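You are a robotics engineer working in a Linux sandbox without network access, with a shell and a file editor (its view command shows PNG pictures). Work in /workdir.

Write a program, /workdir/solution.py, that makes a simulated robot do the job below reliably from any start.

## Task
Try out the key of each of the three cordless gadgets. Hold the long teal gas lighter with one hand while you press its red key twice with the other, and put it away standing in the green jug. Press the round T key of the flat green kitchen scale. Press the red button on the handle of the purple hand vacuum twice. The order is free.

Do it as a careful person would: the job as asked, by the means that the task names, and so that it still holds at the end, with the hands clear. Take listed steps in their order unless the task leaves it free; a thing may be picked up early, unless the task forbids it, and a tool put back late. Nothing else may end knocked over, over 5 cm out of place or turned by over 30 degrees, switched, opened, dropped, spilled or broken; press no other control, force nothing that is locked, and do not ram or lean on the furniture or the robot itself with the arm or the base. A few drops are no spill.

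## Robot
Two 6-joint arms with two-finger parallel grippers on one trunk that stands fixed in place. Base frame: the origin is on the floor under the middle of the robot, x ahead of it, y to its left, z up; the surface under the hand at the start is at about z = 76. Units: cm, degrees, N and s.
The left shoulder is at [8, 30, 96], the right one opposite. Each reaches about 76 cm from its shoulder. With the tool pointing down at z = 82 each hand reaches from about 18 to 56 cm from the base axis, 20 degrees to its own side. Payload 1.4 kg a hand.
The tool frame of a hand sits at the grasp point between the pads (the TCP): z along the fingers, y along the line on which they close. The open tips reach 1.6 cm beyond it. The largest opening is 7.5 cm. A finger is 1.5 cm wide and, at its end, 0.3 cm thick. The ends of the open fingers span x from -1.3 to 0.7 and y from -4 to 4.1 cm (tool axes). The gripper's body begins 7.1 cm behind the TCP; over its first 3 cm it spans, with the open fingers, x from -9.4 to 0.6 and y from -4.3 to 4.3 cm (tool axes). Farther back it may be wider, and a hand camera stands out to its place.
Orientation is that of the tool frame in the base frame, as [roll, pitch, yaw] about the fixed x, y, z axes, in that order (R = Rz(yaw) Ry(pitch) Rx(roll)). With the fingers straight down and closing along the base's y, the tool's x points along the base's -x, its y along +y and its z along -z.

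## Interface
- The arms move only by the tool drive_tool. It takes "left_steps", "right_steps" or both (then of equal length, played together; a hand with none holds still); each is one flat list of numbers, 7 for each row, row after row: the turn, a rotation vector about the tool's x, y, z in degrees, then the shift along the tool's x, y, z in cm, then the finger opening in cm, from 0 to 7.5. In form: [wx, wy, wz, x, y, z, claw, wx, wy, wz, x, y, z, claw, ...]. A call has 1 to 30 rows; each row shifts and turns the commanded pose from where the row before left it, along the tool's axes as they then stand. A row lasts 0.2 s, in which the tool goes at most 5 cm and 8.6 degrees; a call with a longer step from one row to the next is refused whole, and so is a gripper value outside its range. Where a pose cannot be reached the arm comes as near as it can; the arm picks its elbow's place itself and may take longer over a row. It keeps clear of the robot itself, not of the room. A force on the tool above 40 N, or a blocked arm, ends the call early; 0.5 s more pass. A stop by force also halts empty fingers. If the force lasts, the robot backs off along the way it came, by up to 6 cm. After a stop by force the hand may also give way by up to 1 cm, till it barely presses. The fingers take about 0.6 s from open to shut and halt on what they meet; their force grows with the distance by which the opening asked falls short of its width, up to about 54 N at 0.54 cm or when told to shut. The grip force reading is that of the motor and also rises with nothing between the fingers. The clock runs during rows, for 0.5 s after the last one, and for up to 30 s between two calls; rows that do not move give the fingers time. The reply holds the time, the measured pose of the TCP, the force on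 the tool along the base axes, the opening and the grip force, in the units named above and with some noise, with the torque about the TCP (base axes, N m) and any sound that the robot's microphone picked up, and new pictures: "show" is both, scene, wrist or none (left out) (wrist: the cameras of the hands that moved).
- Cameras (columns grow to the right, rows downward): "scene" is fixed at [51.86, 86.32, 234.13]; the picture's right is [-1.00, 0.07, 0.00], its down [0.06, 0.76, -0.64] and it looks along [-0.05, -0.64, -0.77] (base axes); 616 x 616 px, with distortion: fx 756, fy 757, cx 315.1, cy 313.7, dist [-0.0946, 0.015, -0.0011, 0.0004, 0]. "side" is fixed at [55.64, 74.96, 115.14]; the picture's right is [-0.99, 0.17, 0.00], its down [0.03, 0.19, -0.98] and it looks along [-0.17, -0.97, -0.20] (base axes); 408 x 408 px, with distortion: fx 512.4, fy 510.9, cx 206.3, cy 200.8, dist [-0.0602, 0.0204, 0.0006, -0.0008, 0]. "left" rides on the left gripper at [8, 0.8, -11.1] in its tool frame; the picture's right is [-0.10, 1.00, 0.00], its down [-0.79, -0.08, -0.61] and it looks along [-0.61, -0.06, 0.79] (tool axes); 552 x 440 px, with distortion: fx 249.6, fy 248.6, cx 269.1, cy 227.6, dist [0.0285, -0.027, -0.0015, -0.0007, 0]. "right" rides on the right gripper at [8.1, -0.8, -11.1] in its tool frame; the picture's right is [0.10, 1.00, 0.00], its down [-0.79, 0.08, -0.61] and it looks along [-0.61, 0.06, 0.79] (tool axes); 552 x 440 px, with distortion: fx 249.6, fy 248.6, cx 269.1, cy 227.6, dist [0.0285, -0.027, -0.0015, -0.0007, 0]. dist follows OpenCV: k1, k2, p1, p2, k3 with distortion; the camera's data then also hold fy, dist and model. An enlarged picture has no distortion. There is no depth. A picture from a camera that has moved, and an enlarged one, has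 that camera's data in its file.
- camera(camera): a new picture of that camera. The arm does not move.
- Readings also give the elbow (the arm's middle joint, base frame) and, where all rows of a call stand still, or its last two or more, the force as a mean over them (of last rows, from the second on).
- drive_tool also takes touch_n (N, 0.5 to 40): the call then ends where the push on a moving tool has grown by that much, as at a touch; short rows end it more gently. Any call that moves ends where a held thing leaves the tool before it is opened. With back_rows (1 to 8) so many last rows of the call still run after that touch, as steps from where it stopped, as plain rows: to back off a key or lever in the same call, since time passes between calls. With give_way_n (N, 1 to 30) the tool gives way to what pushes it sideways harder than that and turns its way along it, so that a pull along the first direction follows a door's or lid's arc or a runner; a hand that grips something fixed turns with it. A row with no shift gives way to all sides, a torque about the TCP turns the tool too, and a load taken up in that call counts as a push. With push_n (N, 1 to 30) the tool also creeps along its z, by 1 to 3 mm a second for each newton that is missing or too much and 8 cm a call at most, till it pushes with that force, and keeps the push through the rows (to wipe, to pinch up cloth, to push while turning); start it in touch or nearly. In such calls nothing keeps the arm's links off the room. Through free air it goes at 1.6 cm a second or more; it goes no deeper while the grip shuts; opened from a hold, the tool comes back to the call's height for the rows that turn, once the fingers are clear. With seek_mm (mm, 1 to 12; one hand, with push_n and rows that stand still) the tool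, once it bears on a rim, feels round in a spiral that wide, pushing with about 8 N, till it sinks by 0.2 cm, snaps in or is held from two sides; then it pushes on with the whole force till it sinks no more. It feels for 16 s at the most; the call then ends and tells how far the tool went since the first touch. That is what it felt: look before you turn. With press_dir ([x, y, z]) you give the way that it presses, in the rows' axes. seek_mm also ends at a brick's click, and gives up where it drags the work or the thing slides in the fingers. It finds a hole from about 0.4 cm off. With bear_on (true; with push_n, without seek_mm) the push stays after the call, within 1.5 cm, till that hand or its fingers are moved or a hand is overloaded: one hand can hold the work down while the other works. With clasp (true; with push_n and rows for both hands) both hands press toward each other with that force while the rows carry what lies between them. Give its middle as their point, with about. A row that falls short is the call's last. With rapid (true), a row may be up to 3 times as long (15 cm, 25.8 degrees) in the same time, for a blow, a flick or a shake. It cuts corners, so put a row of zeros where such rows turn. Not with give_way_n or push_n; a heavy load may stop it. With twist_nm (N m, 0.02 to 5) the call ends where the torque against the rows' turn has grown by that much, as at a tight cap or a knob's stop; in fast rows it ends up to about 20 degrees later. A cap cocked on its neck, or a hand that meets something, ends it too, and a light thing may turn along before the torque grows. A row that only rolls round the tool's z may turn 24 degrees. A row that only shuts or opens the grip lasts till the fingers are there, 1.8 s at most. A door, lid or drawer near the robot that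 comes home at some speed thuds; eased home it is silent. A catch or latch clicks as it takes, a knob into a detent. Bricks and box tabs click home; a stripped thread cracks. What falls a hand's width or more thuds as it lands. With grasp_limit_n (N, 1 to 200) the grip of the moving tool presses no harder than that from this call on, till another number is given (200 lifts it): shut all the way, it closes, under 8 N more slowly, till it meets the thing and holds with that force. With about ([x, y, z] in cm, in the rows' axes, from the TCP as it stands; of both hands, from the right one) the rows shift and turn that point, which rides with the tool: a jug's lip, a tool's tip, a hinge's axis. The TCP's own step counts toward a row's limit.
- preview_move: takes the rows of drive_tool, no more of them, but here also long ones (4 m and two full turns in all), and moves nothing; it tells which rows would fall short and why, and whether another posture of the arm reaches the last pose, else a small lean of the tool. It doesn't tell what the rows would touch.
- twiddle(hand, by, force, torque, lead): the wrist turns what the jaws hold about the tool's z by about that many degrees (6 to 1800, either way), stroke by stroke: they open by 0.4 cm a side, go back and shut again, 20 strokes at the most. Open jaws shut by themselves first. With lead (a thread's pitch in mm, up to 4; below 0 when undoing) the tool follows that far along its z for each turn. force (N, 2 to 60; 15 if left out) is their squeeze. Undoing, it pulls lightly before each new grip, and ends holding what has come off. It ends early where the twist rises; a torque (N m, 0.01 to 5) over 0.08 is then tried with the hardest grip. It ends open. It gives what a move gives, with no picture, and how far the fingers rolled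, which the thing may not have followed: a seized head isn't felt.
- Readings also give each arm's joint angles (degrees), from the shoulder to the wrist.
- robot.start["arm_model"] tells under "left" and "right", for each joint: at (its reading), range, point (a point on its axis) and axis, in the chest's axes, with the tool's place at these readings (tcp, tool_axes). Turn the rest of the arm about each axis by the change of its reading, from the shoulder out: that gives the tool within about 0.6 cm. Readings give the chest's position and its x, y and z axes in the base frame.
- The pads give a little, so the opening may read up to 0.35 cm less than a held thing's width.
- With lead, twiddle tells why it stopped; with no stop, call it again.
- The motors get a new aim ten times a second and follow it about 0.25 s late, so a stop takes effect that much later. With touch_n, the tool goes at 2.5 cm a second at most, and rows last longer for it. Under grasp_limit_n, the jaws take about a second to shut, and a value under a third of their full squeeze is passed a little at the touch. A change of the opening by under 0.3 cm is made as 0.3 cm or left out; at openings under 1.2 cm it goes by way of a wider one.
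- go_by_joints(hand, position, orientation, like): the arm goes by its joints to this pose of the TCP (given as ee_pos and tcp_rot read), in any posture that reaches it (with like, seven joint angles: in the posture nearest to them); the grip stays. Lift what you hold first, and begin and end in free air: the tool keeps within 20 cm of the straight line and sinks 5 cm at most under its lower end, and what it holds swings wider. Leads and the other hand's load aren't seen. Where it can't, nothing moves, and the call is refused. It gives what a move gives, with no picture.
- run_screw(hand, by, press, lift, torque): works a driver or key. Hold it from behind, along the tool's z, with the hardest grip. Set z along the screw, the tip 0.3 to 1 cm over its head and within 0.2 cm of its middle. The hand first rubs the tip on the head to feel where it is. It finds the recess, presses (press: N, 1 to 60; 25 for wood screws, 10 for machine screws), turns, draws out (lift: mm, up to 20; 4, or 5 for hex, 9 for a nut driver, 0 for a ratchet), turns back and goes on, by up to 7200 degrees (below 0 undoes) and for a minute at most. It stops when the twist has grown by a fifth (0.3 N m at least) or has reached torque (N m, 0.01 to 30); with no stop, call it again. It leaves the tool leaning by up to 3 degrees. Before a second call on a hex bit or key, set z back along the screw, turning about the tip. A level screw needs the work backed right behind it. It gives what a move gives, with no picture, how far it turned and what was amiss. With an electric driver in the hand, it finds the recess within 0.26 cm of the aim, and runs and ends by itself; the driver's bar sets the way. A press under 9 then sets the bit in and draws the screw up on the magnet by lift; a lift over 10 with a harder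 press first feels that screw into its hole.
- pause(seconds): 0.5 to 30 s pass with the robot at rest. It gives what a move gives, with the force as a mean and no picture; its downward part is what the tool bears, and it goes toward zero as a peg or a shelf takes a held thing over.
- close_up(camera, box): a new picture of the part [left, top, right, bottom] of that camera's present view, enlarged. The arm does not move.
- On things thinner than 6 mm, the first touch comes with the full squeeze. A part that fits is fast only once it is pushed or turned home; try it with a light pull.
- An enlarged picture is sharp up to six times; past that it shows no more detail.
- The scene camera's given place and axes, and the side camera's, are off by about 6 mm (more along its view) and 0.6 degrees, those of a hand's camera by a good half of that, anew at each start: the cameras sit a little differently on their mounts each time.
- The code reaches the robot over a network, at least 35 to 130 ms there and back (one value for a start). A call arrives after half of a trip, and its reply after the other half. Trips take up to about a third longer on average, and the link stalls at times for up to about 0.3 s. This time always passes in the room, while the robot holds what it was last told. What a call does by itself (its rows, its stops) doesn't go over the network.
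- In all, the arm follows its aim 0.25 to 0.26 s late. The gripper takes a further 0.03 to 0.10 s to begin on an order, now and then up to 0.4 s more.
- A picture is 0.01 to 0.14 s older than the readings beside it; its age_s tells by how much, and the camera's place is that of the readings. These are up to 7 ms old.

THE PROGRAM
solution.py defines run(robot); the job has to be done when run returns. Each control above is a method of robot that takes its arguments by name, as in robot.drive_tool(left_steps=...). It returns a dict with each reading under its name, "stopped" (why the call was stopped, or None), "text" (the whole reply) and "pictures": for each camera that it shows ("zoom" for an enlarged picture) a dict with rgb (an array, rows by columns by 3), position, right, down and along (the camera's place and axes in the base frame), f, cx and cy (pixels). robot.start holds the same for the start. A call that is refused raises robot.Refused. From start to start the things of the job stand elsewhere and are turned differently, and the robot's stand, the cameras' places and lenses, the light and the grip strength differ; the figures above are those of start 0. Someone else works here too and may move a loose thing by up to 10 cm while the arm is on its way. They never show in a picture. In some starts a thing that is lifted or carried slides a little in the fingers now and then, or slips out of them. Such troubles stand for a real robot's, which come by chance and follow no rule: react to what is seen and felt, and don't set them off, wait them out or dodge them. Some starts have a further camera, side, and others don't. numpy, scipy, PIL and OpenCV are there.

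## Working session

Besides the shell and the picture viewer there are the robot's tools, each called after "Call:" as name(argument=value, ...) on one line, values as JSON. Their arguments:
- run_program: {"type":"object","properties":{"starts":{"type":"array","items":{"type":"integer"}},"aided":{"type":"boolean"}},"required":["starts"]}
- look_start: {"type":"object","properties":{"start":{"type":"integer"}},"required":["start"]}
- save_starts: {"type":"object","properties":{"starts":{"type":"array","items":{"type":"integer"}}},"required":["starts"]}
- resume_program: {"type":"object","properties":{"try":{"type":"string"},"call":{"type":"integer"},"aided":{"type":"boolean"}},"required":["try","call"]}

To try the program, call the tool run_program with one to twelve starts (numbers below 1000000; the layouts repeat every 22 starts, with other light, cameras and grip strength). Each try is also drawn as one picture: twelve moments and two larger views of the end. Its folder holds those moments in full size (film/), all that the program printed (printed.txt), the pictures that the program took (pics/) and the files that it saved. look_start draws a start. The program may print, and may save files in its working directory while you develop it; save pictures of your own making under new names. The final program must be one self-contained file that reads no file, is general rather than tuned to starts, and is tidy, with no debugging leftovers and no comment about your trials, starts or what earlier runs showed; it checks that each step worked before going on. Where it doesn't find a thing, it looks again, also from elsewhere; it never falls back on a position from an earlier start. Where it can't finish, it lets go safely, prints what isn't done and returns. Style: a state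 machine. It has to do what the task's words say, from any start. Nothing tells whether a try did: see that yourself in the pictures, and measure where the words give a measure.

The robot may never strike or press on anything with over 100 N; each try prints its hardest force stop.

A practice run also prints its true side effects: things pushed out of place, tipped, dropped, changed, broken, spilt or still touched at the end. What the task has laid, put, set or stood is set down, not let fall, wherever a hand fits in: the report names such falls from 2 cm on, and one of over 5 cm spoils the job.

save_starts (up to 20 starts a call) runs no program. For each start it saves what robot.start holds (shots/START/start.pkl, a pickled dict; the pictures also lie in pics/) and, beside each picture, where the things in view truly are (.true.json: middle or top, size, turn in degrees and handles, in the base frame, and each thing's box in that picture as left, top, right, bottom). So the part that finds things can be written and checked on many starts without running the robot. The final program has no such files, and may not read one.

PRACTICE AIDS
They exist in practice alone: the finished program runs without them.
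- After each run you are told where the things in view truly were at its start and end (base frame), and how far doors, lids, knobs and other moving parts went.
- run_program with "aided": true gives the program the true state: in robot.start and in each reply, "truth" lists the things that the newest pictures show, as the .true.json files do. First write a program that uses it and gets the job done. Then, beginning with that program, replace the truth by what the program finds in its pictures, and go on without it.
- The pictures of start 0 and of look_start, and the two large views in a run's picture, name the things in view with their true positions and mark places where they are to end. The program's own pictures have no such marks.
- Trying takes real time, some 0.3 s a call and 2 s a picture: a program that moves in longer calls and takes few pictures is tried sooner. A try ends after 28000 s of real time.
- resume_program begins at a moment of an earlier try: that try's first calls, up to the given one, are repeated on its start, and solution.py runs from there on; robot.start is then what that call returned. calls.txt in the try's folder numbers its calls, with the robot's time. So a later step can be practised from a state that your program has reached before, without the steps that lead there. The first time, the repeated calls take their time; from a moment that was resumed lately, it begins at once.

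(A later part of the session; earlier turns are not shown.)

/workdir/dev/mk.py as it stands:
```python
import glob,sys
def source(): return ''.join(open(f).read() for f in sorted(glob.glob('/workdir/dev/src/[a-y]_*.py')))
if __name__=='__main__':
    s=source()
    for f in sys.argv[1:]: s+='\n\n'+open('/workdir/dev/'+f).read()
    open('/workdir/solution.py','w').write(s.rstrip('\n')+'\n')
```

```bash
cd /workdir/dev; python3 mk.py harness.py; wc -l ../solution.py; ls /workdir; cat brief.py
```

```text
1408 ../solution.py
dev
pics
runs
shots
solution.py
start0
import sys,glob,re
for d in sorted(sum([glob.glob('/workdir/runs/'+a+'*') for a in sys.argv[1:]],[])):
    print('##',d.split('/')[-1]); o=[]
    L=open(d+'/trace.txt').read().split('\n')
    for k,l in enumerate(L):
        if '== ' in l: o.append(l.split('== ')[1].replace(' t=','@'))
        elif 'PRINT' in l or 'Error' in l: o.append('\n  '+l[:170]+'\n')
        elif '  ! ' in l and 'heard: click' not in l: o.append('\n  '+l[:200]+'\n')
        elif 'heard: click' in l: o.append('*')
    print(*o)
```

Call:
run_program(starts=[14,15,16,17,18,19,21], aided=true)

```text
start 14: the program ran to its end; ended at 340 s after 197 calls; force stops 0; side effects: none; picture: runs/022_start14/film.png
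truly, at the start (base frame, cm): gas lighter middle [51.1, -26.6, 77.5], turned -124.0 degrees; lighter trigger middle [53.4, -23.3, 79.4], slid to -0.0 (shut 0.0, open 0.4); jug middle [49.0, -53.1, 84.0], turned 69.0 degrees; kitchen scale tare button middle [47.5, 1.7, 77.4], slid to -0.0 (shut 0.0, open 0.2); hand vacuum power button middle [66.3, -25.8, 91.2], slid to -0.0 (shut 0.0, open 0.2); capsule lid middle [59.0, 33.3, 100.1], turned to -0.0 degrees (shut 0.0, open 100.0); coffee machine middle [65.7, 32.7, 87.6], turned -95.0 degrees; hand vacuum middle [67.0, -17.8, 83.6], turned -95.0 degrees; coffee key middle [68.1, 28.9, 96.5], slid to -0.0 (shut 0.0, open 0.4); kitchen scale middle [54.0, 5.1, 76.6], turned -95.0 degrees; water tank middle [75.7, 31.7, 86.7], turned -95.0 degrees; toaster cancel button middle [63.1, 56.1, 79.8], slid to -0.0 (shut 0.0, open 0.2); coffee machine cord middle [76.4, 22.6, 77.4]; toaster browning dial middle [69.0, 55.1, 79.8], turned to 100.0 degrees (shut 0.0, open 250.0); coffee machine plug middle [81.0, 17.7, 86.0], turned -98.0 degrees; sixth sideboard door middle [46.5, -22.4, 46.5], turned to 0.0 degrees (shut 0.0, open 95.0)
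truly, at the end (base frame, cm): gas lighter middle [49.1, -51.0, 88.3], turned -28.0 degrees; lighter trigger middle [46.7, -49.9, 91.9], slid to -0.0 (shut 0.0, open 0.4); jug middle [49.0, -53.1, 84.0], turned 69.0 degrees; kitchen scale tare button middle [47.5, 1.7, 77.4], slid to -0.0 (shut 0.0, open 0.2); hand vacuum power button middle [66.3, -25.8, 91.2], slid to -0.0 (shut 0.0, open 0.2); capsule lid middle [59.0, 33.3, 100.1], turned to -0.0 degrees (shut 0.0, open 100.0); coffee key middle [68.1, 28.9, 96.5], slid to -0.0 (shut 0.0, open 0.4); coffee machine middle [65.7, 32.7, 87.6], turned -95.0 degrees; hand vacuum middle [67.0, -17.8, 83.6], turned -95.0 degrees; kitchen scale middle [54.0, 5.1, 76.6], turned -95.0 degrees; water tank middle [75.7, 31.7, 86.7], turned -95.0 degrees; toaster cancel button middle [63.1, 56.1, 79.8], slid to -0.0 (shut 0.0, open 0.2)
truly, parts that move: lighter trigger slides from 0 (shut) to 4 (open) mm: -0 at the start, -0 to 3.3 on the way, -0 at the end; kitchen scale tare button slides from 0 (shut) to 2 (open) mm: -0 at the start, -0 to 2 on the way, -0 at the end; hand vacuum power button slides from 0 (shut) to 2 (open) mm: -0 at the start, -0 to 2 on the way, -0 at the end; capsule lid turns from 0 (shut) to 100 (open) degrees: -0 at the start, -0 to -0 on the way, -0 at the end; coffee key slides from 0 (shut) to 4 (open) mm: -0 at the start, -0 to -0 on the way, -0 at the end; toaster cancel button slides from 0 (shut) to 2 (open) mm: -0 at the start, -0 to -0 on the way, -0 at the end; toaster browning dial turns from 0 (shut) to 250 (open) degrees: 100 at the start, 100 to 100 on the way, 100 at the end; sixth sideboard door turns from 0 (shut) to 95 (open) degrees: 0 at the start, 0 to 0 on the way, 0 at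 the end

start 15: the program ran to its end; ended at 438 s after 269 calls; force stops 0; side effects: lighter is still touched; picture: runs/022_start15/film.png
truly, at the start (base frame, cm): gas lighter middle [49.9, -28.1, 77.5], turned 72.0 degrees; lighter trigger middle [48.6, -31.9, 79.4], slid to -0.0 (shut 0.0, open 0.4); jug middle [56.2, -50.8, 84.0], turned -95.0 degrees; kitchen scale tare button middle [47.5, -2.4, 77.4], slid to -0.0 (shut 0.0, open 0.2); hand vacuum power button middle [66.3, -29.9, 91.2], slid to -0.0 (shut 0.0, open 0.2); capsule lid middle [59.0, 38.3, 100.1], turned to -0.0 degrees (shut 0.0, open 100.0); coffee machine middle [65.7, 37.7, 87.6], turned -95.0 degrees; hand vacuum middle [67.0, -21.9, 83.6], turned -95.0 degrees; kitchen scale middle [54.0, 1.0, 76.6], turned -95.0 degrees; water tank middle [75.7, 36.7, 86.7], turned -95.0 degrees; cup middle [52.9, -47.1, 58.5], turned -95.0 degrees; coffee machine cord middle [76.4, 27.6, 77.4]; toaster cancel button middle [63.1, 61.1, 79.8], slid to -0.0 (shut 0.0, open 0.2); coffee machine plug middle [81.0, 22.7, 86.0], turned -98.0 degrees; toaster browning dial middle [69.0, 60.1, 79.8], turned to 100.0 degrees (shut 0.0, open 250.0); fifth sideboard door middle [50.0, 19.7, 46.5], turned to 0.0 degrees (shut 0.0, open 95.0)
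truly, at the end (base frame, cm): gas lighter middle [48.3, -20.0, 81.0], turned 100.0 degrees; lighter trigger middle [50.9, -23.6, 80.9], slid to -0.0 (shut 0.0, open 0.4); jug middle [49.6, -50.7, 84.0], turned -87.0 degrees; kitchen scale tare button middle [47.5, -2.4, 77.4], slid to -0.0 (shut 0.0, open 0.2); hand vacuum power button middle [66.3, -29.9, 91.2], slid to -0.0 (shut 0.0, open 0.2); hand vacuum middle [67.0, -21.9, 83.6], turned -95.0 degrees; capsule lid middle [59.0, 38.3, 100.1], turned to -0.0 degrees (shut 0.0, open 100.0); cup middle [52.9, -47.1, 58.5], turned -95.0 degrees; kitchen scale middle [54.0, 1.0, 76.6], turned -95.0 degrees; coffee machine middle [65.7, 37.7, 87.6], turned -95.0 degrees; sixth sideboard door middle [46.5, -17.4, 46.5], turned to 0.0 degrees (shut 0.0, open 95.0); water tank middle [75.7, 36.7, 86.7], turned -95.0 degrees
truly, parts that move: lighter trigger slides from 0 (shut) to 4 (open) mm: -0 at the start, -0 to -0 on the way, -0 at the end; kitchen scale tare button slides from 0 (shut) to 2 (open) mm: -0 at the start, -0 to 2 on the way, -0 at the end; hand vacuum power button slides from 0 (shut) to 2 (open) mm: -0 at the start, -0 to 2 on the way, -0 at the end; capsule lid turns from 0 (shut) to 100 (open) degrees: -0 at the start, -0 to -0 on the way, -0 at the end; toaster cancel button slides from 0 (shut) to 2 (open) mm: -0 at the start, -0 to -0 on the way, -0 at the end; toaster browning dial turns from 0 (shut) to 250 (open) degrees: 100 at the start, 100 to 100 on the way, 100 at the end; fifth sideboard door turns from 0 (shut) to 95 (open) degrees: 0 at the start, 0 to 0 on the way, 0 at the end; coffee key slides from 0 (shut) to 4 (open) mm: -0 at the start, -0 to -0 on the way, -0 at the end
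try_lighter: a move ended early: stopped in row 12 (right hand): the held thing left the tool; the commanded pose is now the measured one
pick_up: the held lighter is not plain to see
try_lighter: the held lighter is not plain to see
try_lighter: the held lighter is not plain to see
try_lighter: the held lighter is not plain to see
try_lighter: the held lighter is not plain to see
try_lighter: the held lighter is not plain to see
try_lighter: the held lighter is not plain to see
try_lighter: the held lighter is not plain to see
try_lighter: the held lighter is not plain to see
try_lighter: the held lighter is not plain to see
try_lighter: the held lighter is not plain to see
try_lighter: the held lighter is not plain to see
try_lighter: the held lighter is not plain to see
try_lighter: the held lighter is not plain to see
stow: the held lighter is not plain to see
stow: the held lighter is not plain to see
stow: the held lighter is not plain to see
stow: the held lighter is not plain to see
stow: the held lighter is not plain to see
stow: the held lighter is not plain to see
finish: the held lighter is not plain to see
Not done: the lighter's key still needs 2 press(es).
Not done: the lighter is not standing in the jug.

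start 16: the program ran to its end; ended at 314 s after 187 calls; force stops 0; side effects: none; picture: runs/022_start16/film.png
truly, at the start (base frame, cm): gas lighter middle [50.9, -18.2, 77.5], turned 97.0 degrees; lighter trigger middle [51.4, -22.2, 79.4], slid to -0.0 (shut 0.0, open 0.4); jug middle [53.0, -54.7, 84.0], turned 148.0 degrees; kitchen scale tare button middle [42.5, -0.8, 77.4], slid to -0.0 (shut 0.0, open 0.2); hand vacuum power button middle [61.3, -28.3, 91.2], slid to -0.0 (shut 0.0, open 0.2); hand vacuum middle [62.0, -20.3, 83.6], turned -95.0 degrees; capsule lid middle [54.0, 33.3, 100.1], turned to -0.0 degrees (shut 0.0, open 100.0); coffee machine middle [60.7, 32.7, 87.6], turned -95.0 degrees; kitchen scale middle [49.0, 2.6, 76.6], turned -95.0 degrees; cup middle [47.9, -52.1, 58.5], turned -95.0 degrees; water tank middle [70.7, 31.7, 86.7], turned -95.0 degrees; sixth sideboard door middle [41.5, -22.4, 46.5], turned to 0.0 degrees (shut 0.0, open 95.0); toaster browning dial middle [64.0, 55.1, 79.8], turned to 100.0 degrees (shut 0.0, open 250.0); coffee machine cord middle [71.4, 22.6, 77.4]
truly, at the end (base frame, cm): gas lighter middle [51.1, -53.5, 88.0], turned -28.0 degrees; lighter trigger middle [48.4, -51.8, 91.1], slid to -0.0 (shut 0.0, open 0.4); jug middle [53.0, -54.7, 84.0], turned 148.0 degrees; kitchen scale tare button middle [42.5, -0.8, 77.4], slid to -0.0 (shut 0.0, open 0.2); hand vacuum power button middle [61.3, -28.3, 91.2], slid to -0.0 (shut 0.0, open 0.2); capsule lid middle [54.0, 33.3, 100.1], turned to -0.0 degrees (shut 0.0, open 100.0); hand vacuum middle [62.0, -20.3, 83.6], turned -95.0 degrees; coffee machine middle [60.7, 32.7, 87.6], turned -95.0 degrees; coffee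 key middle [63.1, 28.9, 96.5], slid to -0.0 (shut 0.0, open 0.4); kitchen scale middle [49.0, 2.6, 76.6], turned -95.0 degrees
truly, parts that move: lighter trigger slides from 0 (shut) to 4 (open) mm: -0 at the start, -0 to 4 on the way, -0 at the end; kitchen scale tare button slides from 0 (shut) to 2 (open) mm: -0 at the start, -0 to 2 on the way, -0 at the end; hand vacuum power button slides from 0 (shut) to 2 (open) mm: -0 at the start, -0 to 2 on the way, -0 at the end; capsule lid turns from 0 (shut) to 100 (open) degrees: -0 at the start, -0 to -0 on the way, -0 at the end; sixth sideboard door turns from 0 (shut) to 95 (open) degrees: 0 at the start, 0 to 0 on the way, 0 at the end; toaster browning dial turns from 0 (shut) to 250 (open) degrees: 100 at the start, 100 to 100 on the way, 100 at the end; coffee key slides from 0 (shut) to 4 (open) mm: -0 at the start, -0 to -0 on the way, -0 at the end; fifth sideboard door turns from 0 (shut) to 95 (open) degrees: 0 at the start, 0 to 0 on the way, 0 at the end

start 17: the program ran to its end; ended at 267 s after 161 calls; force stops 0; side effects: none; picture: runs/022_start17/film.png
truly, at the start (base frame, cm): gas lighter middle [49.0, -18.6, 77.5], turned 80.0 degrees; lighter trigger middle [48.3, -22.5, 79.4], slid to -0.0 (shut 0.0, open 0.4); jug middle [58.1, -52.8, 84.0], turned 70.0 degrees; kitchen scale tare button middle [42.5, 4.5, 77.4], slid to -0.0 (shut 0.0, open 0.2); hand vacuum power button middle [61.3, -23.0, 91.2], slid to -0.0 (shut 0.0, open 0.2); hand vacuum middle [62.0, -15.0, 83.6], turned -95.0 degrees; capsule lid middle [54.0, 38.3, 100.1], turned to -0.0 degrees (shut 0.0, open 100.0); coffee machine middle [60.7, 37.7, 87.6], turned -95.0 degrees; kitchen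 scale middle [49.0, 7.9, 76.6], turned -95.0 degrees; coffee key middle [63.1, 33.9, 96.5], slid to -0.0 (shut 0.0, open 0.4); water tank middle [70.7, 36.7, 86.7], turned -95.0 degrees; toaster cancel button middle [58.1, 61.1, 79.8], slid to -0.0 (shut 0.0, open 0.2); coffee machine cord middle [71.4, 27.6, 77.4]; sixth sideboard door middle [41.5, -17.4, 46.5], turned to 0.0 degrees (shut 0.0, open 95.0)
truly, at the end (base frame, cm): gas lighter middle [58.9, -50.3, 88.0], turned -25.0 degrees; lighter trigger middle [56.0, -49.2, 91.2], slid to -0.0 (shut 0.0, open 0.4); jug middle [58.1, -52.8, 84.0], turned 70.0 degrees; kitchen scale tare button middle [42.5, 4.5, 77.4], slid to -0.0 (shut 0.0, open 0.2); hand vacuum power button middle [61.3, -23.0, 91.2], slid to -0.0 (shut 0.0, open 0.2); capsule lid middle [54.0, 38.3, 100.1], turned to -0.0 degrees (shut 0.0, open 100.0); hand vacuum middle [62.0, -15.0, 83.6], turned -95.0 degrees; coffee machine middle [60.7, 37.7, 87.6], turned -95.0 degrees; coffee key middle [63.1, 33.9, 96.5], slid to -0.0 (shut 0.0, open 0.4); kitchen scale middle [49.0, 7.9, 76.6], turned -95.0 degrees
truly, parts that move: lighter trigger slides from 0 (shut) to 4 (open) mm: -0 at the start, -0 to 4 on the way, -0 at the end; kitchen scale tare button slides from 0 (shut) to 2 (open) mm: -0 at the start, -0 to 2 on the way, -0 at the end; hand vacuum power button slides from 0 (shut) to 2 (open) mm: -0 at the start, -0 to 2 on the way, -0 at the end; capsule lid turns from 0 (shut) to 100 (open) degrees: -0 at the start, -0 to -0 on the way, -0 at the end; coffee key slides from 0 (shut) to 4 (open) mm: -0 at the start, -0 to -0 on the way, -0 at the end; toaster cancel button slides from 0 (shut) to 2 (open) mm: -0 at the start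, -0 to -0 on the way, -0 at the end; sixth sideboard door turns from 0 (shut) to 95 (open) degrees: 0 at the start, 0 to 0 on the way, 0 at the end; fifth sideboard door turns from 0 (shut) to 95 (open) degrees: 0 at the start, 0 to 0 on the way, 0 at the end

start 18: the program ran to its end; ended at 331 s after 198 calls; force stops 0; side effects: none; picture: runs/022_start18/film.png
truly, at the start (base frame, cm): gas lighter middle [50.0, -28.1, 77.5], turned 124.0 degrees; lighter trigger middle [52.3, -31.4, 79.4], slid to -0.0 (shut 0.0, open 0.4); jug middle [49.7, -51.5, 84.0], turned -109.0 degrees; kitchen scale tare button middle [47.5, 2.6, 77.4], slid to -0.0 (shut 0.0, open 0.2); hand vacuum power button middle [66.3, -24.9, 91.2], slid to -0.0 (shut 0.0, open 0.2); capsule lid middle [59.0, 38.3, 100.1], turned to -0.0 degrees (shut 0.0, open 100.0); coffee machine middle [65.7, 37.7, 87.6], turned -95.0 degrees; coffee key middle [68.1, 33.9, 96.5], slid to -0.0 (shut 0.0, open 0.4); hand vacuum middle [67.0, -16.9, 83.6], turned -95.0 degrees; kitchen scale middle [54.0, 6.0, 76.6], turned -95.0 degrees; water tank middle [75.7, 36.7, 86.7], turned -95.0 degrees; coffee machine cord middle [76.4, 27.6, 77.4]; toaster cancel button middle [63.1, 61.1, 79.8], slid to -0.0 (shut 0.0, open 0.2); coffee machine plug middle [81.0, 22.7, 86.0], turned -98.0 degrees; toaster browning dial middle [69.0, 60.1, 79.8], turned to 100.0 degrees (shut 0.0, open 250.0); sixth sideboard door middle [46.5, -17.4, 46.5], turned to 0.0 degrees (shut 0.0, open 95.0)
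truly, at the end (base frame, cm): gas lighter middle [48.9, -53.6, 88.0], turned -28.0 degrees; lighter trigger middle [46.1, -52.1, 91.2], slid to -0.0 (shut 0.0, open 0.4); jug middle [49.7, -51.5, 84.0], turned -109.0 degrees; kitchen scale tare button middle [47.5, 2.6, 77.4], slid to -0.0 (shut 0.0, open 0.2); hand vacuum power button middle [66.3, -24.9, 91.2], slid to -0.0 (shut 0.0, open 0.2); capsule lid middle [59.0, 38.3, 100.1], turned to -0.0 degrees (shut 0.0, open 100.0); coffee key middle [68.1, 33.9, 96.5], slid to -0.0 (shut 0.0, open 0.4); coffee machine middle [65.7, 37.7, 87.6], turned -95.0 degrees; hand vacuum middle [67.0, -16.9, 83.6], turned -95.0 degrees; kitchen scale middle [54.0, 6.0, 76.6], turned -95.0 degrees; water tank middle [75.7, 36.7, 86.7], turned -95.0 degrees
truly, parts that move: lighter trigger slides from 0 (shut) to 4 (open) mm: -0 at the start, -0 to 4 on the way, -0 at the end; kitchen scale tare button slides from 0 (shut) to 2 (open) mm: -0 at the start, -0 to 2 on the way, -0 at the end; hand vacuum power button slides from 0 (shut) to 2 (open) mm: -0 at the start, -0 to 2 on the way, -0 at the end; capsule lid turns from 0 (shut) to 100 (open) degrees: -0 at the start, -0 to -0 on the way, -0 at the end; coffee key slides from 0 (shut) to 4 (open) mm: -0 at the start, -0 to -0 on the way, -0 at the end; toaster cancel button slides from 0 (shut) to 2 (open) mm: -0 at the start, -0 to -0 on the way, -0 at the end; toaster browning dial turns from 0 (shut) to 250 (open) degrees: 100 at the start, 100 to 100 on the way, 100 at the end; sixth sideboard door turns from 0 (shut) to 95 (open) degrees: 0 at the start, 0 to 0 on the way, 0 at the end

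start 19: the program ran to its end; ended at 291 s after 177 calls; force stops 0; side effects: none; picture: runs/022_start19/film.png
truly, at the start (base frame, cm): gas lighter middle [47.9, -14.6, 77.5], turned 83.0 degrees; lighter trigger middle [47.4, -18.6, 79.4], slid to -0.0 (shut 0.0, open 0.4); jug middle [57.0, -53.4, 84.0], turned 105.0 degrees; kitchen scale tare button middle [42.5, 2.6, 77.4], slid to -0.0 (shut 0.0, open 0.2); hand vacuum power button middle [61.3, -24.9, 91.2], slid to -0.0 (shut 0.0, open 0.2); hand vacuum middle [62.0, -16.9, 83.6], turned -95.0 degrees; capsule lid middle [54.0, 38.3, 100.1], turned to -0.0 degrees (shut 0.0, open 100.0); coffee machine middle [60.7, 37.7, 87.6], turned -95.0 degrees; kitchen scale middle [49.0, 6.0, 76.6], turned -95.0 degrees; coffee key middle [63.1, 33.9, 96.5], slid to -0.0 (shut 0.0, open 0.4); water tank middle [70.7, 36.7, 86.7], turned -95.0 degrees; toaster cancel button middle [58.1, 61.1, 79.8], slid to -0.0 (shut 0.0, open 0.2); coffee machine cord middle [71.4, 27.6, 77.4]; sixth sideboard door middle [41.5, -17.4, 46.5], turned to 0.0 degrees (shut 0.0, open 95.0)
truly, at the end (base frame, cm): gas lighter middle [56.4, -51.0, 88.0], turned -23.0 degrees; lighter trigger middle [53.6, -49.8, 91.2], slid to -0.0 (shut 0.0, open 0.4); jug middle [57.0, -53.4, 84.0], turned 105.0 degrees; kitchen scale tare button middle [42.5, 2.6, 77.4], slid to -0.0 (shut 0.0, open 0.2); hand vacuum power button middle [61.3, -24.9, 91.2], slid to -0.0 (shut 0.0, open 0.2); capsule lid middle [54.0, 38.3, 100.1], turned to -0.0 degrees (shut 0.0, open 100.0); hand vacuum middle [62.0, -16.9, 83.6], turned -95.0 degrees; coffee machine middle [60.7, 37.7, 87.6], turned -95.0 degrees; coffee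 key middle [63.1, 33.9, 96.5], slid to -0.0 (shut 0.0, open 0.4); kitchen scale middle [49.0, 6.0, 76.6], turned -95.0 degrees
truly, parts that move: lighter trigger slides from 0 (shut) to 4 (open) mm: -0 at the start, -0 to 3.4 on the way, -0 at the end; kitchen scale tare button slides from 0 (shut) to 2 (open) mm: -0 at the start, -0 to 2 on the way, -0 at the end; hand vacuum power button slides from 0 (shut) to 2 (open) mm: -0 at the start, -0 to 2 on the way, -0 at the end; capsule lid turns from 0 (shut) to 100 (open) degrees: -0 at the start, -0 to -0 on the way, -0 at the end; coffee key slides from 0 (shut) to 4 (open) mm: -0 at the start, -0 to -0 on the way, -0 at the end; toaster cancel button slides from 0 (shut) to 2 (open) mm: -0 at the start, -0 to -0 on the way, -0 at the end; sixth sideboard door turns from 0 (shut) to 95 (open) degrees: 0 at the start, 0 to 0 on the way, 0 at the end; fifth sideboard door turns from 0 (shut) to 95 (open) degrees: 0 at the start, 0 to 0 on the way, 0 at the end
pick_up: the lighter was out of sight

start 21: the program ran to its end; ended at 264 s after 162 calls; force stops 0; side effects: none; picture: runs/022_start21/film.png
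truly, at the start (base frame, cm): gas lighter middle [47.7, -23.6, 77.5], turned 87.0 degrees; lighter trigger middle [47.5, -27.6, 79.4], slid to -0.0 (shut 0.0, open 0.4); jug middle [55.5, -54.7, 84.0], turned -66.0 degrees; kitchen scale tare button middle [47.5, 3.4, 77.4], slid to -0.0 (shut 0.0, open 0.2); hand vacuum power button middle [66.3, -24.1, 91.2], slid to -0.0 (shut 0.0, open 0.2); capsule lid middle [59.0, 38.3, 100.1], turned to -0.0 degrees (shut 0.0, open 100.0); coffee machine middle [65.7, 37.7, 87.6], turned -95.0 degrees; kitchen scale middle [54.0, 6.8, 76.6], turned -95.0 degrees; hand vacuum middle [67.0, -16.1, 83.6], turned -95.0 degrees; water tank middle [75.7, 36.7, 86.7], turned -95.0 degrees; coffee machine cord middle [76.4, 27.6, 77.4]; toaster cancel button middle [63.1, 61.1, 79.8], slid to -0.0 (shut 0.0, open 0.2); coffee machine plug middle [81.0, 22.7, 86.0], turned -98.0 degrees; toaster browning dial middle [69.0, 60.1, 79.8], turned to 100.0 degrees (shut 0.0, open 250.0); sixth sideboard door middle [46.5, -17.4, 46.5], turned to 0.0 degrees (shut 0.0, open 95.0); fifth sideboard door middle [50.0, 19.7, 46.5], turned to 0.0 degrees (shut 0.0, open 95.0)
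truly, at the end (base frame, cm): gas lighter middle [56.2, -56.7, 88.0], turned -30.0 degrees; lighter trigger middle [53.6, -55.0, 91.1], slid to -0.0 (shut 0.0, open 0.4); jug middle [55.5, -54.7, 84.0], turned -66.0 degrees; kitchen scale tare button middle [47.5, 3.4, 77.4], slid to -0.0 (shut 0.0, open 0.2); hand vacuum power button middle [66.3, -24.1, 91.2], slid to -0.0 (shut 0.0, open 0.2); capsule lid middle [59.0, 38.3, 100.1], turned to -0.0 degrees (shut 0.0, open 100.0); coffee key middle [68.1, 33.9, 96.5], slid to -0.0 (shut 0.0, open 0.4); coffee machine middle [65.7, 37.7, 87.6], turned -95.0 degrees; kitchen scale middle [54.0, 6.8, 76.6], turned -95.0 degrees; hand vacuum middle [67.0, -16.1, 83.6], turned -95.0 degrees; water tank middle [75.7, 36.7, 86.7], turned -95.0 degrees
truly, parts that move: lighter trigger slides from 0 (shut) to 4 (open) mm: -0 at the start, -0 to 4 on the way, -0 at the end; kitchen scale tare button slides from 0 (shut) to 2 (open) mm: -0 at the start, -0 to 2 on the way, -0 at the end; hand vacuum power button slides from 0 (shut) to 2 (open) mm: -0 at the start, -0 to 2 on the way, -0 at the end; capsule lid turns from 0 (shut) to 100 (open) degrees: -0 at the start, -0 to -0 on the way, -0 at the end; toaster cancel button slides from 0 (shut) to 2 (open) mm: -0 at the start, -0 to -0 on the way, -0 at the end; toaster browning dial turns from 0 (shut) to 250 (open) degrees: 100 at the start, 100 to 100 on the way, 100 at the end; sixth sideboard door turns from 0 (shut) to 95 (open) degrees: 0 at the start, 0 to 0 on the way, 0 at the end; fifth sideboard door turns from 0 (shut) to 95 (open) degrees: 0 at the start, 0 to 0 on the way, 0 at the end
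```

```bash
cd /workdir/dev; python3 brief.py 022 | cut -c1-250 | head -60; grep -n "" /workdir/runs/022_start15/trace.txt | sed -n '/pick_up/,$p' | cut -c1-260 | head -90
```

```text
## 022_start14
survey@0 try_vacuum@38 * try_vacuum@69 * try_scale@86 * pick_up@114 shift@148 pick_up@164 try_lighter@198 * try_lighter@248 * stow@270 verify@328 finish@330
## 022_start15
survey@0 try_vacuum@37 * try_vacuum@66 * try_scale@82 * pick_up@110 shift@152 pick_up@165 try_lighter@197 
  [120]   ! stopped in row 12 (right hand): the held thing left the tool; the commanded pose is now the measured one ['stopped in row 12 (right hand): the held thing left the tool; the commanded pose is
 
  [120] PRINT try_lighter: a move ended early: stopped in row 12 (right hand): the held thing left the tool; the commanded pose is now the measured one
 recover@200 pick_up@202 
  [143] PRINT pick_up: the held lighter is not plain to see
 recover@237 try_lighter@247 
  [152] PRINT try_lighter: the held lighter is not plain to see
 recover@252 try_lighter@254 
  [156] PRINT try_lighter: the held lighter is not plain to see
 recover@256 try_lighter@258 
  [160] PRINT try_lighter: the held lighter is not plain to see
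 recover@260 try_lighter@262 
  [164] PRINT try_lighter: the held lighter is not plain to see
 recover@264 try_lighter@266 
  [168] PRINT try_lighter: the held lighter is not plain to see
 recover@268 try_lighter@270 
  [172] PRINT try_lighter: the held lighter is not plain to see
 recover@272 try_lighter@274 
  [176] PRINT try_lighter: the held lighter is not plain to see
 recover@276 try_lighter@277 
  [180] PRINT try_lighter: the held lighter is not plain to see
 recover@280 try_lighter@281 
  [184] PRINT try_lighter: the held lighter is not plain to see
 recover@283 try_lighter@285 
  [188] PRINT try_lighter: the held lighter is not plain to see
 recover@287 try_lighter@289 
  [192] PRINT try_lighter: the held lighter is not plain to see
 recover@291 try_lighter@293 
  [196] PRINT try_lighter: the held lighter is not plain to see
 recover@295 try_lighter@297 
  [200] PRINT try_lighter: the held lighter is not plain to see
 recover@299 stow@301 
  [211] PRINT stow: the held lighter is not plain to see
 recover@320 stow@322 
  [221] PRINT stow: the held lighter is not plain to see
 recover@339 stow@341 
  [231] PRINT stow: the held lighter is not plain to see
 recover@358 stow@359 
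  [241] PRINT stow: the held lighter is not plain to see
 recover@376 stow@378 
  [251] PRINT stow: the held lighter is not plain to see
 recover@395 stow@397 
  [261] PRINT stow: the held lighter is not plain to see
 recover@414 finish@415 
  [269] PRINT finish: the held lighter is not plain to see
 
  [269] PRINT Not done: the lighter's key still needs 2 press(es).
 
  [269] PRINT Not done: the lighter is not standing in the jug.

## 022_start16
survey@0 try_vacuum@38 * try_vacuum@66 * try_scale@80 * pick_up@107 shift@145 pick_up@158 try_lighter@192 * try_lighter@222 * stow@240 verify@299 finish@304
## 022_start17
survey@0 try_vacuum@36 * try_vacuum@67 * try_scale@82 * pick_up@108 try_lighter@151 * try_lighter@180 * stow@200 verify@253 finish@259
## 022_start18
survey@0 try_vacuum@38 * try_vacuum@67 * try_scale@85 * pick_up@112 shift@152 pick_up@167 try_lighter@203 * try_lighter@236 * stow@257 verify@315 finish@321
43:[66] == pick_up t=110
44:[71]     fit jug 1 [[15, 15]]
45:[71]   at jug [ 49.19 -53.01  92.18] yaw 90 up [ 0. -0.  1.] | err [-0.54  0.04  0.18] true 93.0
46:[74]     fit lighter 1 [[24, 24], [24, 24]]
47:[74]   at lighter [ 48.72 -32.01  80.07] yaw 71 up [ 0.01 -0.01  1.  ] | err [ 0.12 -0.11  0.27] true (72.0, 0)
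48:[75]   grip Grip(lean=10, slant=0, side=-1, back=2.5)
49:[79]     fit lighter 1 [[24, 24], [24, 24]]
50:[79]   at lighter [ 48.63 -31.72  79.75] yaw 71 up [ 0.01 -0.01  1.  ] | err [ 0.03  0.18 -0.05] true (72.0, 0)
51:[89]     fit lighter 1 [[12, 12], [0, 0]]
52:[89]   hold [-2.73  0.   -0.81] [ 12.42  -0.46 179.26] gap 2.33 lighter [ 48.62 -31.72  83.68] yaw 71 up [-0.01 -0.03  1.  ] | err [ 0.01  0.18 -0.12] true (71.0, 0)
53:[89] == shift t=152
54:[92]     fit lighter 1 [[12, 12], [0, 0]]
55:[92]   hold [-2.63  0.06 -0.74] [ -12.74   -0.31 -179.51] gap 2.33 lighter [ 50.95 -22.03  83.74] yaw 70 up [ 0.02 -0.    1.  ] | err [-0.07  0.06  0.14] true (70.0, 3)
56:[96]   at lighter [ 51.24 -22.    80.01] yaw 70 up [0. 0. 1.] | err [-0.16  0.2   0.21] true (70.0, 0)
57:[97] == pick_up t=165
58:[101]     fit jug 1 [[16, 16]]
59:[101]   at jug [ 49.59 -53.07  92.16] yaw 91 up [ 0.   -0.01  1.  ] | err [-0.13 -0.02  0.16] true 93.0
60:[104]     fit lighter 1 [[24, 24], [24, 24]]
61:[104]   at lighter [ 51.57 -22.25  80.03] yaw 70 up [ 0. -0.  1.] | err [ 0.17 -0.05  0.23] true (70.0, 0)
62:[105]   grip Grip(lean=30, slant=0, side=1, back=2.5)
63:[109]     fit lighter 1 [[24, 24], [24, 24]]
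64:[109]   at lighter [ 51.31 -22.21  79.9 ] yaw 70 up [ 0. -0.  1.] | err [-0.09 -0.01  0.1 ] true (70.0, 0)
65:[119]     fit lighter 1 [[12, 12], [24, 24]]
66:[119]   hold [ 2.64  0.04 -0.04] [  1.19 -28.91  -0.82] gap 2.33 lighter [ 51.17 -22.35  83.89] yaw 71 up [ 0.   -0.02  1.  ] | err [-0.03 -0.05 -0.01] true (70.0, 0)
67:[119] == try_lighter t=197
68:[120]   ! stopped in row 12 (right hand): the held thing left the tool; the commanded pose is now the measured one ['stopped in row 12 (right hand): the held thing left the tool; the commanded pose is now the measured one']
69:[120] PRINT try_lighter: a move ended early: stopped in row 12 (right hand): the held thing left the tool; the commanded pose is now the measured one
70:[120] == recover t=200
71:[121] == pick_up t=202
72:[126]     fit jug 1 [[16, 16]]
73:[126]   at jug [ 49.63 -53.09  92.18] yaw 92 up [ 0.   -0.01  1.  ] | err [-0.1  -0.04  0.18] true 93.0
74:[129]     fit lighter 1 [[24, 24], [11, 24]]
75:[129]   at lighter [ 57.96 -20.53  79.99] yaw 77 up [ 0. -0.  1.] | err [-2.33  0.46  2.79] true (77.0, 90)
76:[130]   grip Grip(lean=10, slant=20, side=1, back=5.0)
77:[134]     fit lighter 1 [[12, 21], [16, 24]]
78:[134]   at lighter [ 58.69 -20.53  79.98] yaw 70 up [ 0. -0.  1.] | err [-1.6   0.46  2.78] true (77.0, 90)
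79:[143]     fit lighter 1 [[10, 12], [5, 24]]
80:[143]     fit lighter 1 [[4, 12], [7, 24]]
81:[143]     fit lighter 1 [[8, 12], [4, 24]]
82:[143]     fit lighter 1 [[14, 14], [0, 24]]
83:[143]     fit lighter 1 [[7, 12], [5, 24]]
84:[143] PRINT pick_up: the held lighter is not plain to see
85:[143] == recover t=237
86:[149] == try_lighter t=247
87:[152]     fit lighter 1 [[11, 12], [5, 24]]
88:[152]     fit lighter 1 [[6, 12], [5, 24]]
89:[152]     fit lighter 1 [[9, 12], [4, 24]]
90:[152]     fit lighter 1 [[14, 14], [0, 24]]
91:[152]     fit lighter 1 [[7, 12], [5, 24]]
92:[152] PRINT try_lighter: the held lighter is not plain to see
93:[152] == recover t=252
94:[153] == try_lighter t=254
95:[156]     fit lighter 1 [[10, 12], [6, 24]]
96:[156]     fit lighter 1 [[4, 12], [8, 24]]
97:[156]     fit lighter 1 [[8, 12], [4, 24]]
98:[156]     fit lighter 1 [[14, 14], [0, 24]]
99:[156]     fit lighter 1 [[7, 12], [6, 24]]
100:[156] PRINT try_lighter: the held lighter is not plain to see
101:[156] == recover t=256
102:[157] == try_lighter t=258
103:[160]     fit lighter 1 [[10, 12], [6, 24]]
104:[160]     fit lighter 1 [[3, 12], [9, 24]]
105:[160]     fit lighter 1 [[8, 12], [5, 24]]
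106:[160]     fit lighter 1 [[14, 14], [0, 24]]
107:[160]     fit lighter 1 [[6, 12], [6, 24]]
108:[160] PRINT try_lighter: the held lighter is not plain to see
109:[160] == recover t=260
110:[161] == try_lighter t=262
111:[164]     fit lighter 1 [[10, 12], [6, 24]]
112:[164]     fit lighter 1 [[4, 12], [8, 24]]
113:[164]     fit lighter 1 [[8, 12], [5, 24]]
114:[164]     fit lighter 1 [[14, 14], [0, 24]]
115:[164]     fit lighter 1 [[6, 12], [6, 24]]
116:[164] PRINT try_lighter: the held lighter is not plain to see
117:[164] == recover t=264
118:[165] == try_lighter t=266
119:[168]     fit lighter 1 [[10, 12], [6, 24]]
120:[168]     fit lighter 1 [[4, 12], [8, 24]]
121:[168]     fit lighter 1 [[8, 12], [5, 24]]
122:[168]     fit lighter 1 [[14, 14], [0, 24]]
123:[168]     fit lighter 1 [[6, 12], [6, 24]]
124:[168] PRINT try_lighter: the held lighter is not plain to see
125:[168] == recover t=268
126:[169] == try_lighter t=270
127:[172]     fit lighter 1 [[10, 12], [6, 24]]
128:[172]     fit lighter 1 [[4, 12], [7, 24]]
129:[172]     fit lighter 1 [[8, 12], [4, 24]]
130:[172]     fit lighter 1 [[14, 14], [0, 24]]
131:[172]     fit lighter 1 [[6, 12], [6, 24]]
132:[172] PRINT try_lighter: the held lighter is not plain to see
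```

View /workdir/runs/022_start15/film.png

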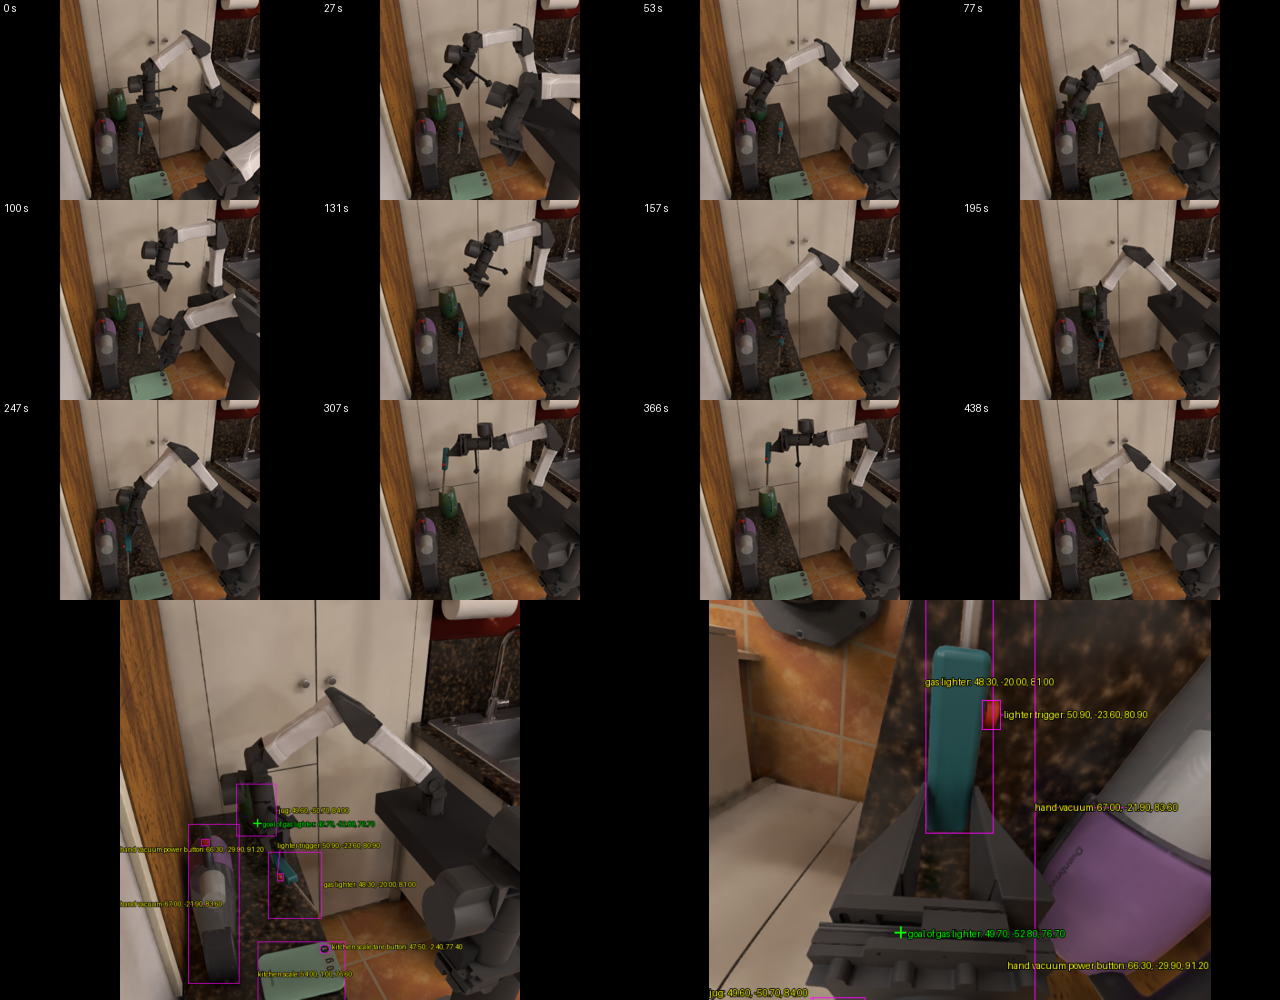

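```bash
cd /workdir/dev; cat S.py; cat t17.py; cat t23.py; cat ed.py
```

```text
import sys,pickle,glob,json,time
sys.path.insert(0,'/workdir/dev')
import mk
open('/tmp/solsrc.py','w').write(mk.source())
__name__,_n="S",__name__
exec(compile(mk.source(),'/tmp/solsrc.py','exec'))
from mont import mont
np.set_printoptions(precision=2, suppress=True, linewidth=200)
def load(i):
    s=pickle.load(open(f'/workdir/shots/{i}/start.pkl','rb')); T={}
    for f in glob.glob(f'/workdir/shots/{i}/pics/*.true.json'):
        for t in json.load(open(f))['things']: T.setdefault(t['name'],t)
    return s,T
def getlog(run):
    d=sorted(glob.glob(f'/workdir/runs/{run}'))[-1]; L=pickle.load(open(d+'/log.pkl','rb'))
    F={}
    for i,(n,k,r,_) in enumerate(L):
        for c,p in r.get('pictures',{}).items():
            if c not in F: F[c]=sorted(f for f in glob.glob(f'{d}/pics/*.png') if (('zoom' in f) if c=='zoom' else f.endswith(c+'.png') and 'zoom' not in f))
            p['rgb']=cv2.imread(F[c].pop(0))[...,::-1].copy()
    return L
class Replay:
    class Refused(Exception): pass
    def __init__(s,L): s.L=L; s.start=L[0][2]; s.i=0
    def __getattr__(s,n):
        def g(**k):
            s.i+=1
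            if s.i>=len(s.L) or s.L[s.i][0]!=n: raise KeyboardInterrupt('replay diverged at %d'%s.i)
            return s.L[s.i][2]
        return g
def viewsof(L,arms,upto=None):
    V={}; q={}
    for i,(n,k,r,_) in enumerate(L[:upto]):
        for a in arms:
            a.note(r)
        for c,p in r.get('pictures',{}).items():
            h=k['camera'] if c=='zoom' else c
            if h in HANDS and i: a=arms[HANDS.index(h)]; V[i]=View(p,a,arms)
    return V
def bgr(v): return v.rgb[...,::-1].copy()

def calibrated(run):
    "log, arms, views, counter; cached"
    import os
    L=getlog(run); arms=[Arm(L[0][2],h) for h in HANDS]; V=viewsof(L,arms); f='/tmp/cal_%s.pkl'%run
    if not os.path.exists(f): z=calibrate(arms,list(V.values())[:12]); pickle.dump((z,[(a.offset,a.mount,a.shift) for a in arms]),open(f,'wb'))
    z,c=pickle.load(open(f,'rb'))
    for a,x in zip(arms,c): a.offset,a.mount,a.shift=x
    for v in V.values(): v.place()
    return L,arms,V,np.median(z[:,2])
def runs(pre): return [(d.split('/')[-1],int(d.split('start')[1])) for d in sorted(glob.glob('/workdir/runs/'+pre+'*'))]

def truepose(T,thing):
    if thing is LIGHTER: return Pose(np.array(T['lighter trigger']['centre'])+[0,0,.4],rot([0,0,T['gas lighter']['yaw']]))
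    if thing is VACUUM: return Pose(np.array(T['hand vacuum power button']['centre'])+[0,0,.2],rot([0,0,85]))
    if thing is SCALE: return Pose(np.array(T['kitchen scale tare button']['centre'])+[0,0,.1],rot([0,0,-5]))
    y=T['jug']['yaw']; return Pose(np.array(T['jug']['centre'])+8*UP+2.35*heading(y),rot([0,0,y+180]))
def draw(v,thing,pose,im=None):
    im=bgr(v) if im is None else im
    for c,b in thing.parts:
        P=pose.at(b[:,:3])
        if v.camera.local(P)[:,2].min()<3: continue
        P=(P[:,None]+b[:,3,None,None]*(np.c_[AROUND,0*AROUND[:,0]]@v.camera.R.T)).reshape(-1,3)
        cv2.polylines(im,[cv2.convexHull(np.int32(np.clip(v.pixels(P),-3000,3000)*8))],True,(0,255,255),1,cv2.LINE_AA,3)
    return im
def truthat(L,i):
    T={}
    for l in L[:i+1]:
        t=l[2].get('truth') or []
        for x in (t['things'] if isinstance(t,dict) else t): T[x['name']]=x
    return T
def truelighter(T):
    t=T['lighter trigger']; up=-np.array(t['axis']); g=T['gas lighter']; x=np.array(g['centre'])-t['centre']; x=x-(x@up)*up
    return Pose(np.array(t['centre'])+(.4+t['now'])*up,frame(up,x if abs(up[2])<.5 else heading(g['yaw'])))
def grid(ims,n=2,f='m1.png',size=(552,440)):
    ims=[cv2.resize(i,size) for i in ims]; ims+=[ims[0]*0]*(-len(ims)%n)
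    cv2.imwrite('/workdir/dev/'+f,np.vstack([np.hstack(ims[k:k+n]) for k in range(0,len(ims),n)]))

def restore(run,i):
    "a Job in the state that the run had at or before call i, and its log"
    L=getlog(run); SN=pickle.load(open(f'/workdir/runs/{run}/snap.pkl','rb')); s=SN[max(k for k in SN if k<=i)]
    j=Job(Replay(L)); r=j.rig; r.counter=s['counter']; r.obstacles=s['obstacles']; j.worktop=s['worktop']; j.poses={k:Pose(*v) for k,v in s['poses'].items()}; j.held=s['held'] and Pose(*s['held'])
    for a,d in zip(r.arms,s['arms']): a.__dict__.update(d)
    V=viewsof(L,r.arms)
    for a,d in zip(r.arms,s['arms']): a.__dict__.update(d)
    return j,L,V
from S import *
run=sys.argv[1]; L,arms,V,z=calibrated(run); print(z,[(a.offset,a.mount,a.shift) for a in arms])
ims=[]
for i in map(int,sys.argv[2:]):
    T=truthat(L,i); im=bgr(V[i])
    for th in (VACUUM,JUG,SCALE): im=draw(V[i],th,truepose(T,th),im)
    im=draw(V[i],LIGHTER,truelighter(T),im); cv2.putText(im,str(i),(5,20),0,.7,(255,255,255),2); ims.append(im); print(i,V[i].arm.hand,V[i].q.round())
grid(ims,3,size=(460,367))
import pickle,sys,numpy as np
np.set_printoptions(precision=2,suppress=True,linewidth=200)
L=pickle.load(open('/workdir/runs/%s/log.pkl'%sys.argv[1],'rb'))
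for i in range(int(sys.argv[2]),int(sys.argv[3])):
    n,k,r,_=L[i]
    if n!='drive_tool': print(i,n); continue
    print(i,'t',r['time'],r['stopped'],r.get('heard'))
    for h in ('left','right'):
        if h+'_steps' in k:
            s=np.array(k[h+'_steps']).reshape(-1,7)
            print('   ',h,len(s),'turn',s[:,:3].sum(0),'shift',s[:,3:6].sum(0),'maxrow',np.linalg.norm(s[:,3:6],axis=1).max().round(2),np.linalg.norm(s[:,:3],axis=1).max().round(2),'pos',r[h+'_ee_pos'],'F',r[h+'_contact_force'])
def sub(f,a,b,n=1):
    f='/workdir/dev/src/'+f; s=open(f).read(); assert a in s,(f,a); open(f,'w').write(s.replace(a,b,n))
def meth(f,name,text):
    "replace a method (text '' removes it)"
    import re
    f='/workdir/dev/src/'+f; s=open(f).read(); m=re.search(r'^( *)def %s\(.*?\n(?=\n*(\1def |\1# ---|def |class |[A-Z#])|\n*\Z)'%name,s,re.S|re.M); assert m,name
    open(f,'w').write(s[:m.start()]+(text.strip('\n')+'\n'+s[m.end():] if text else s[m.end():].lstrip('\n')))
```

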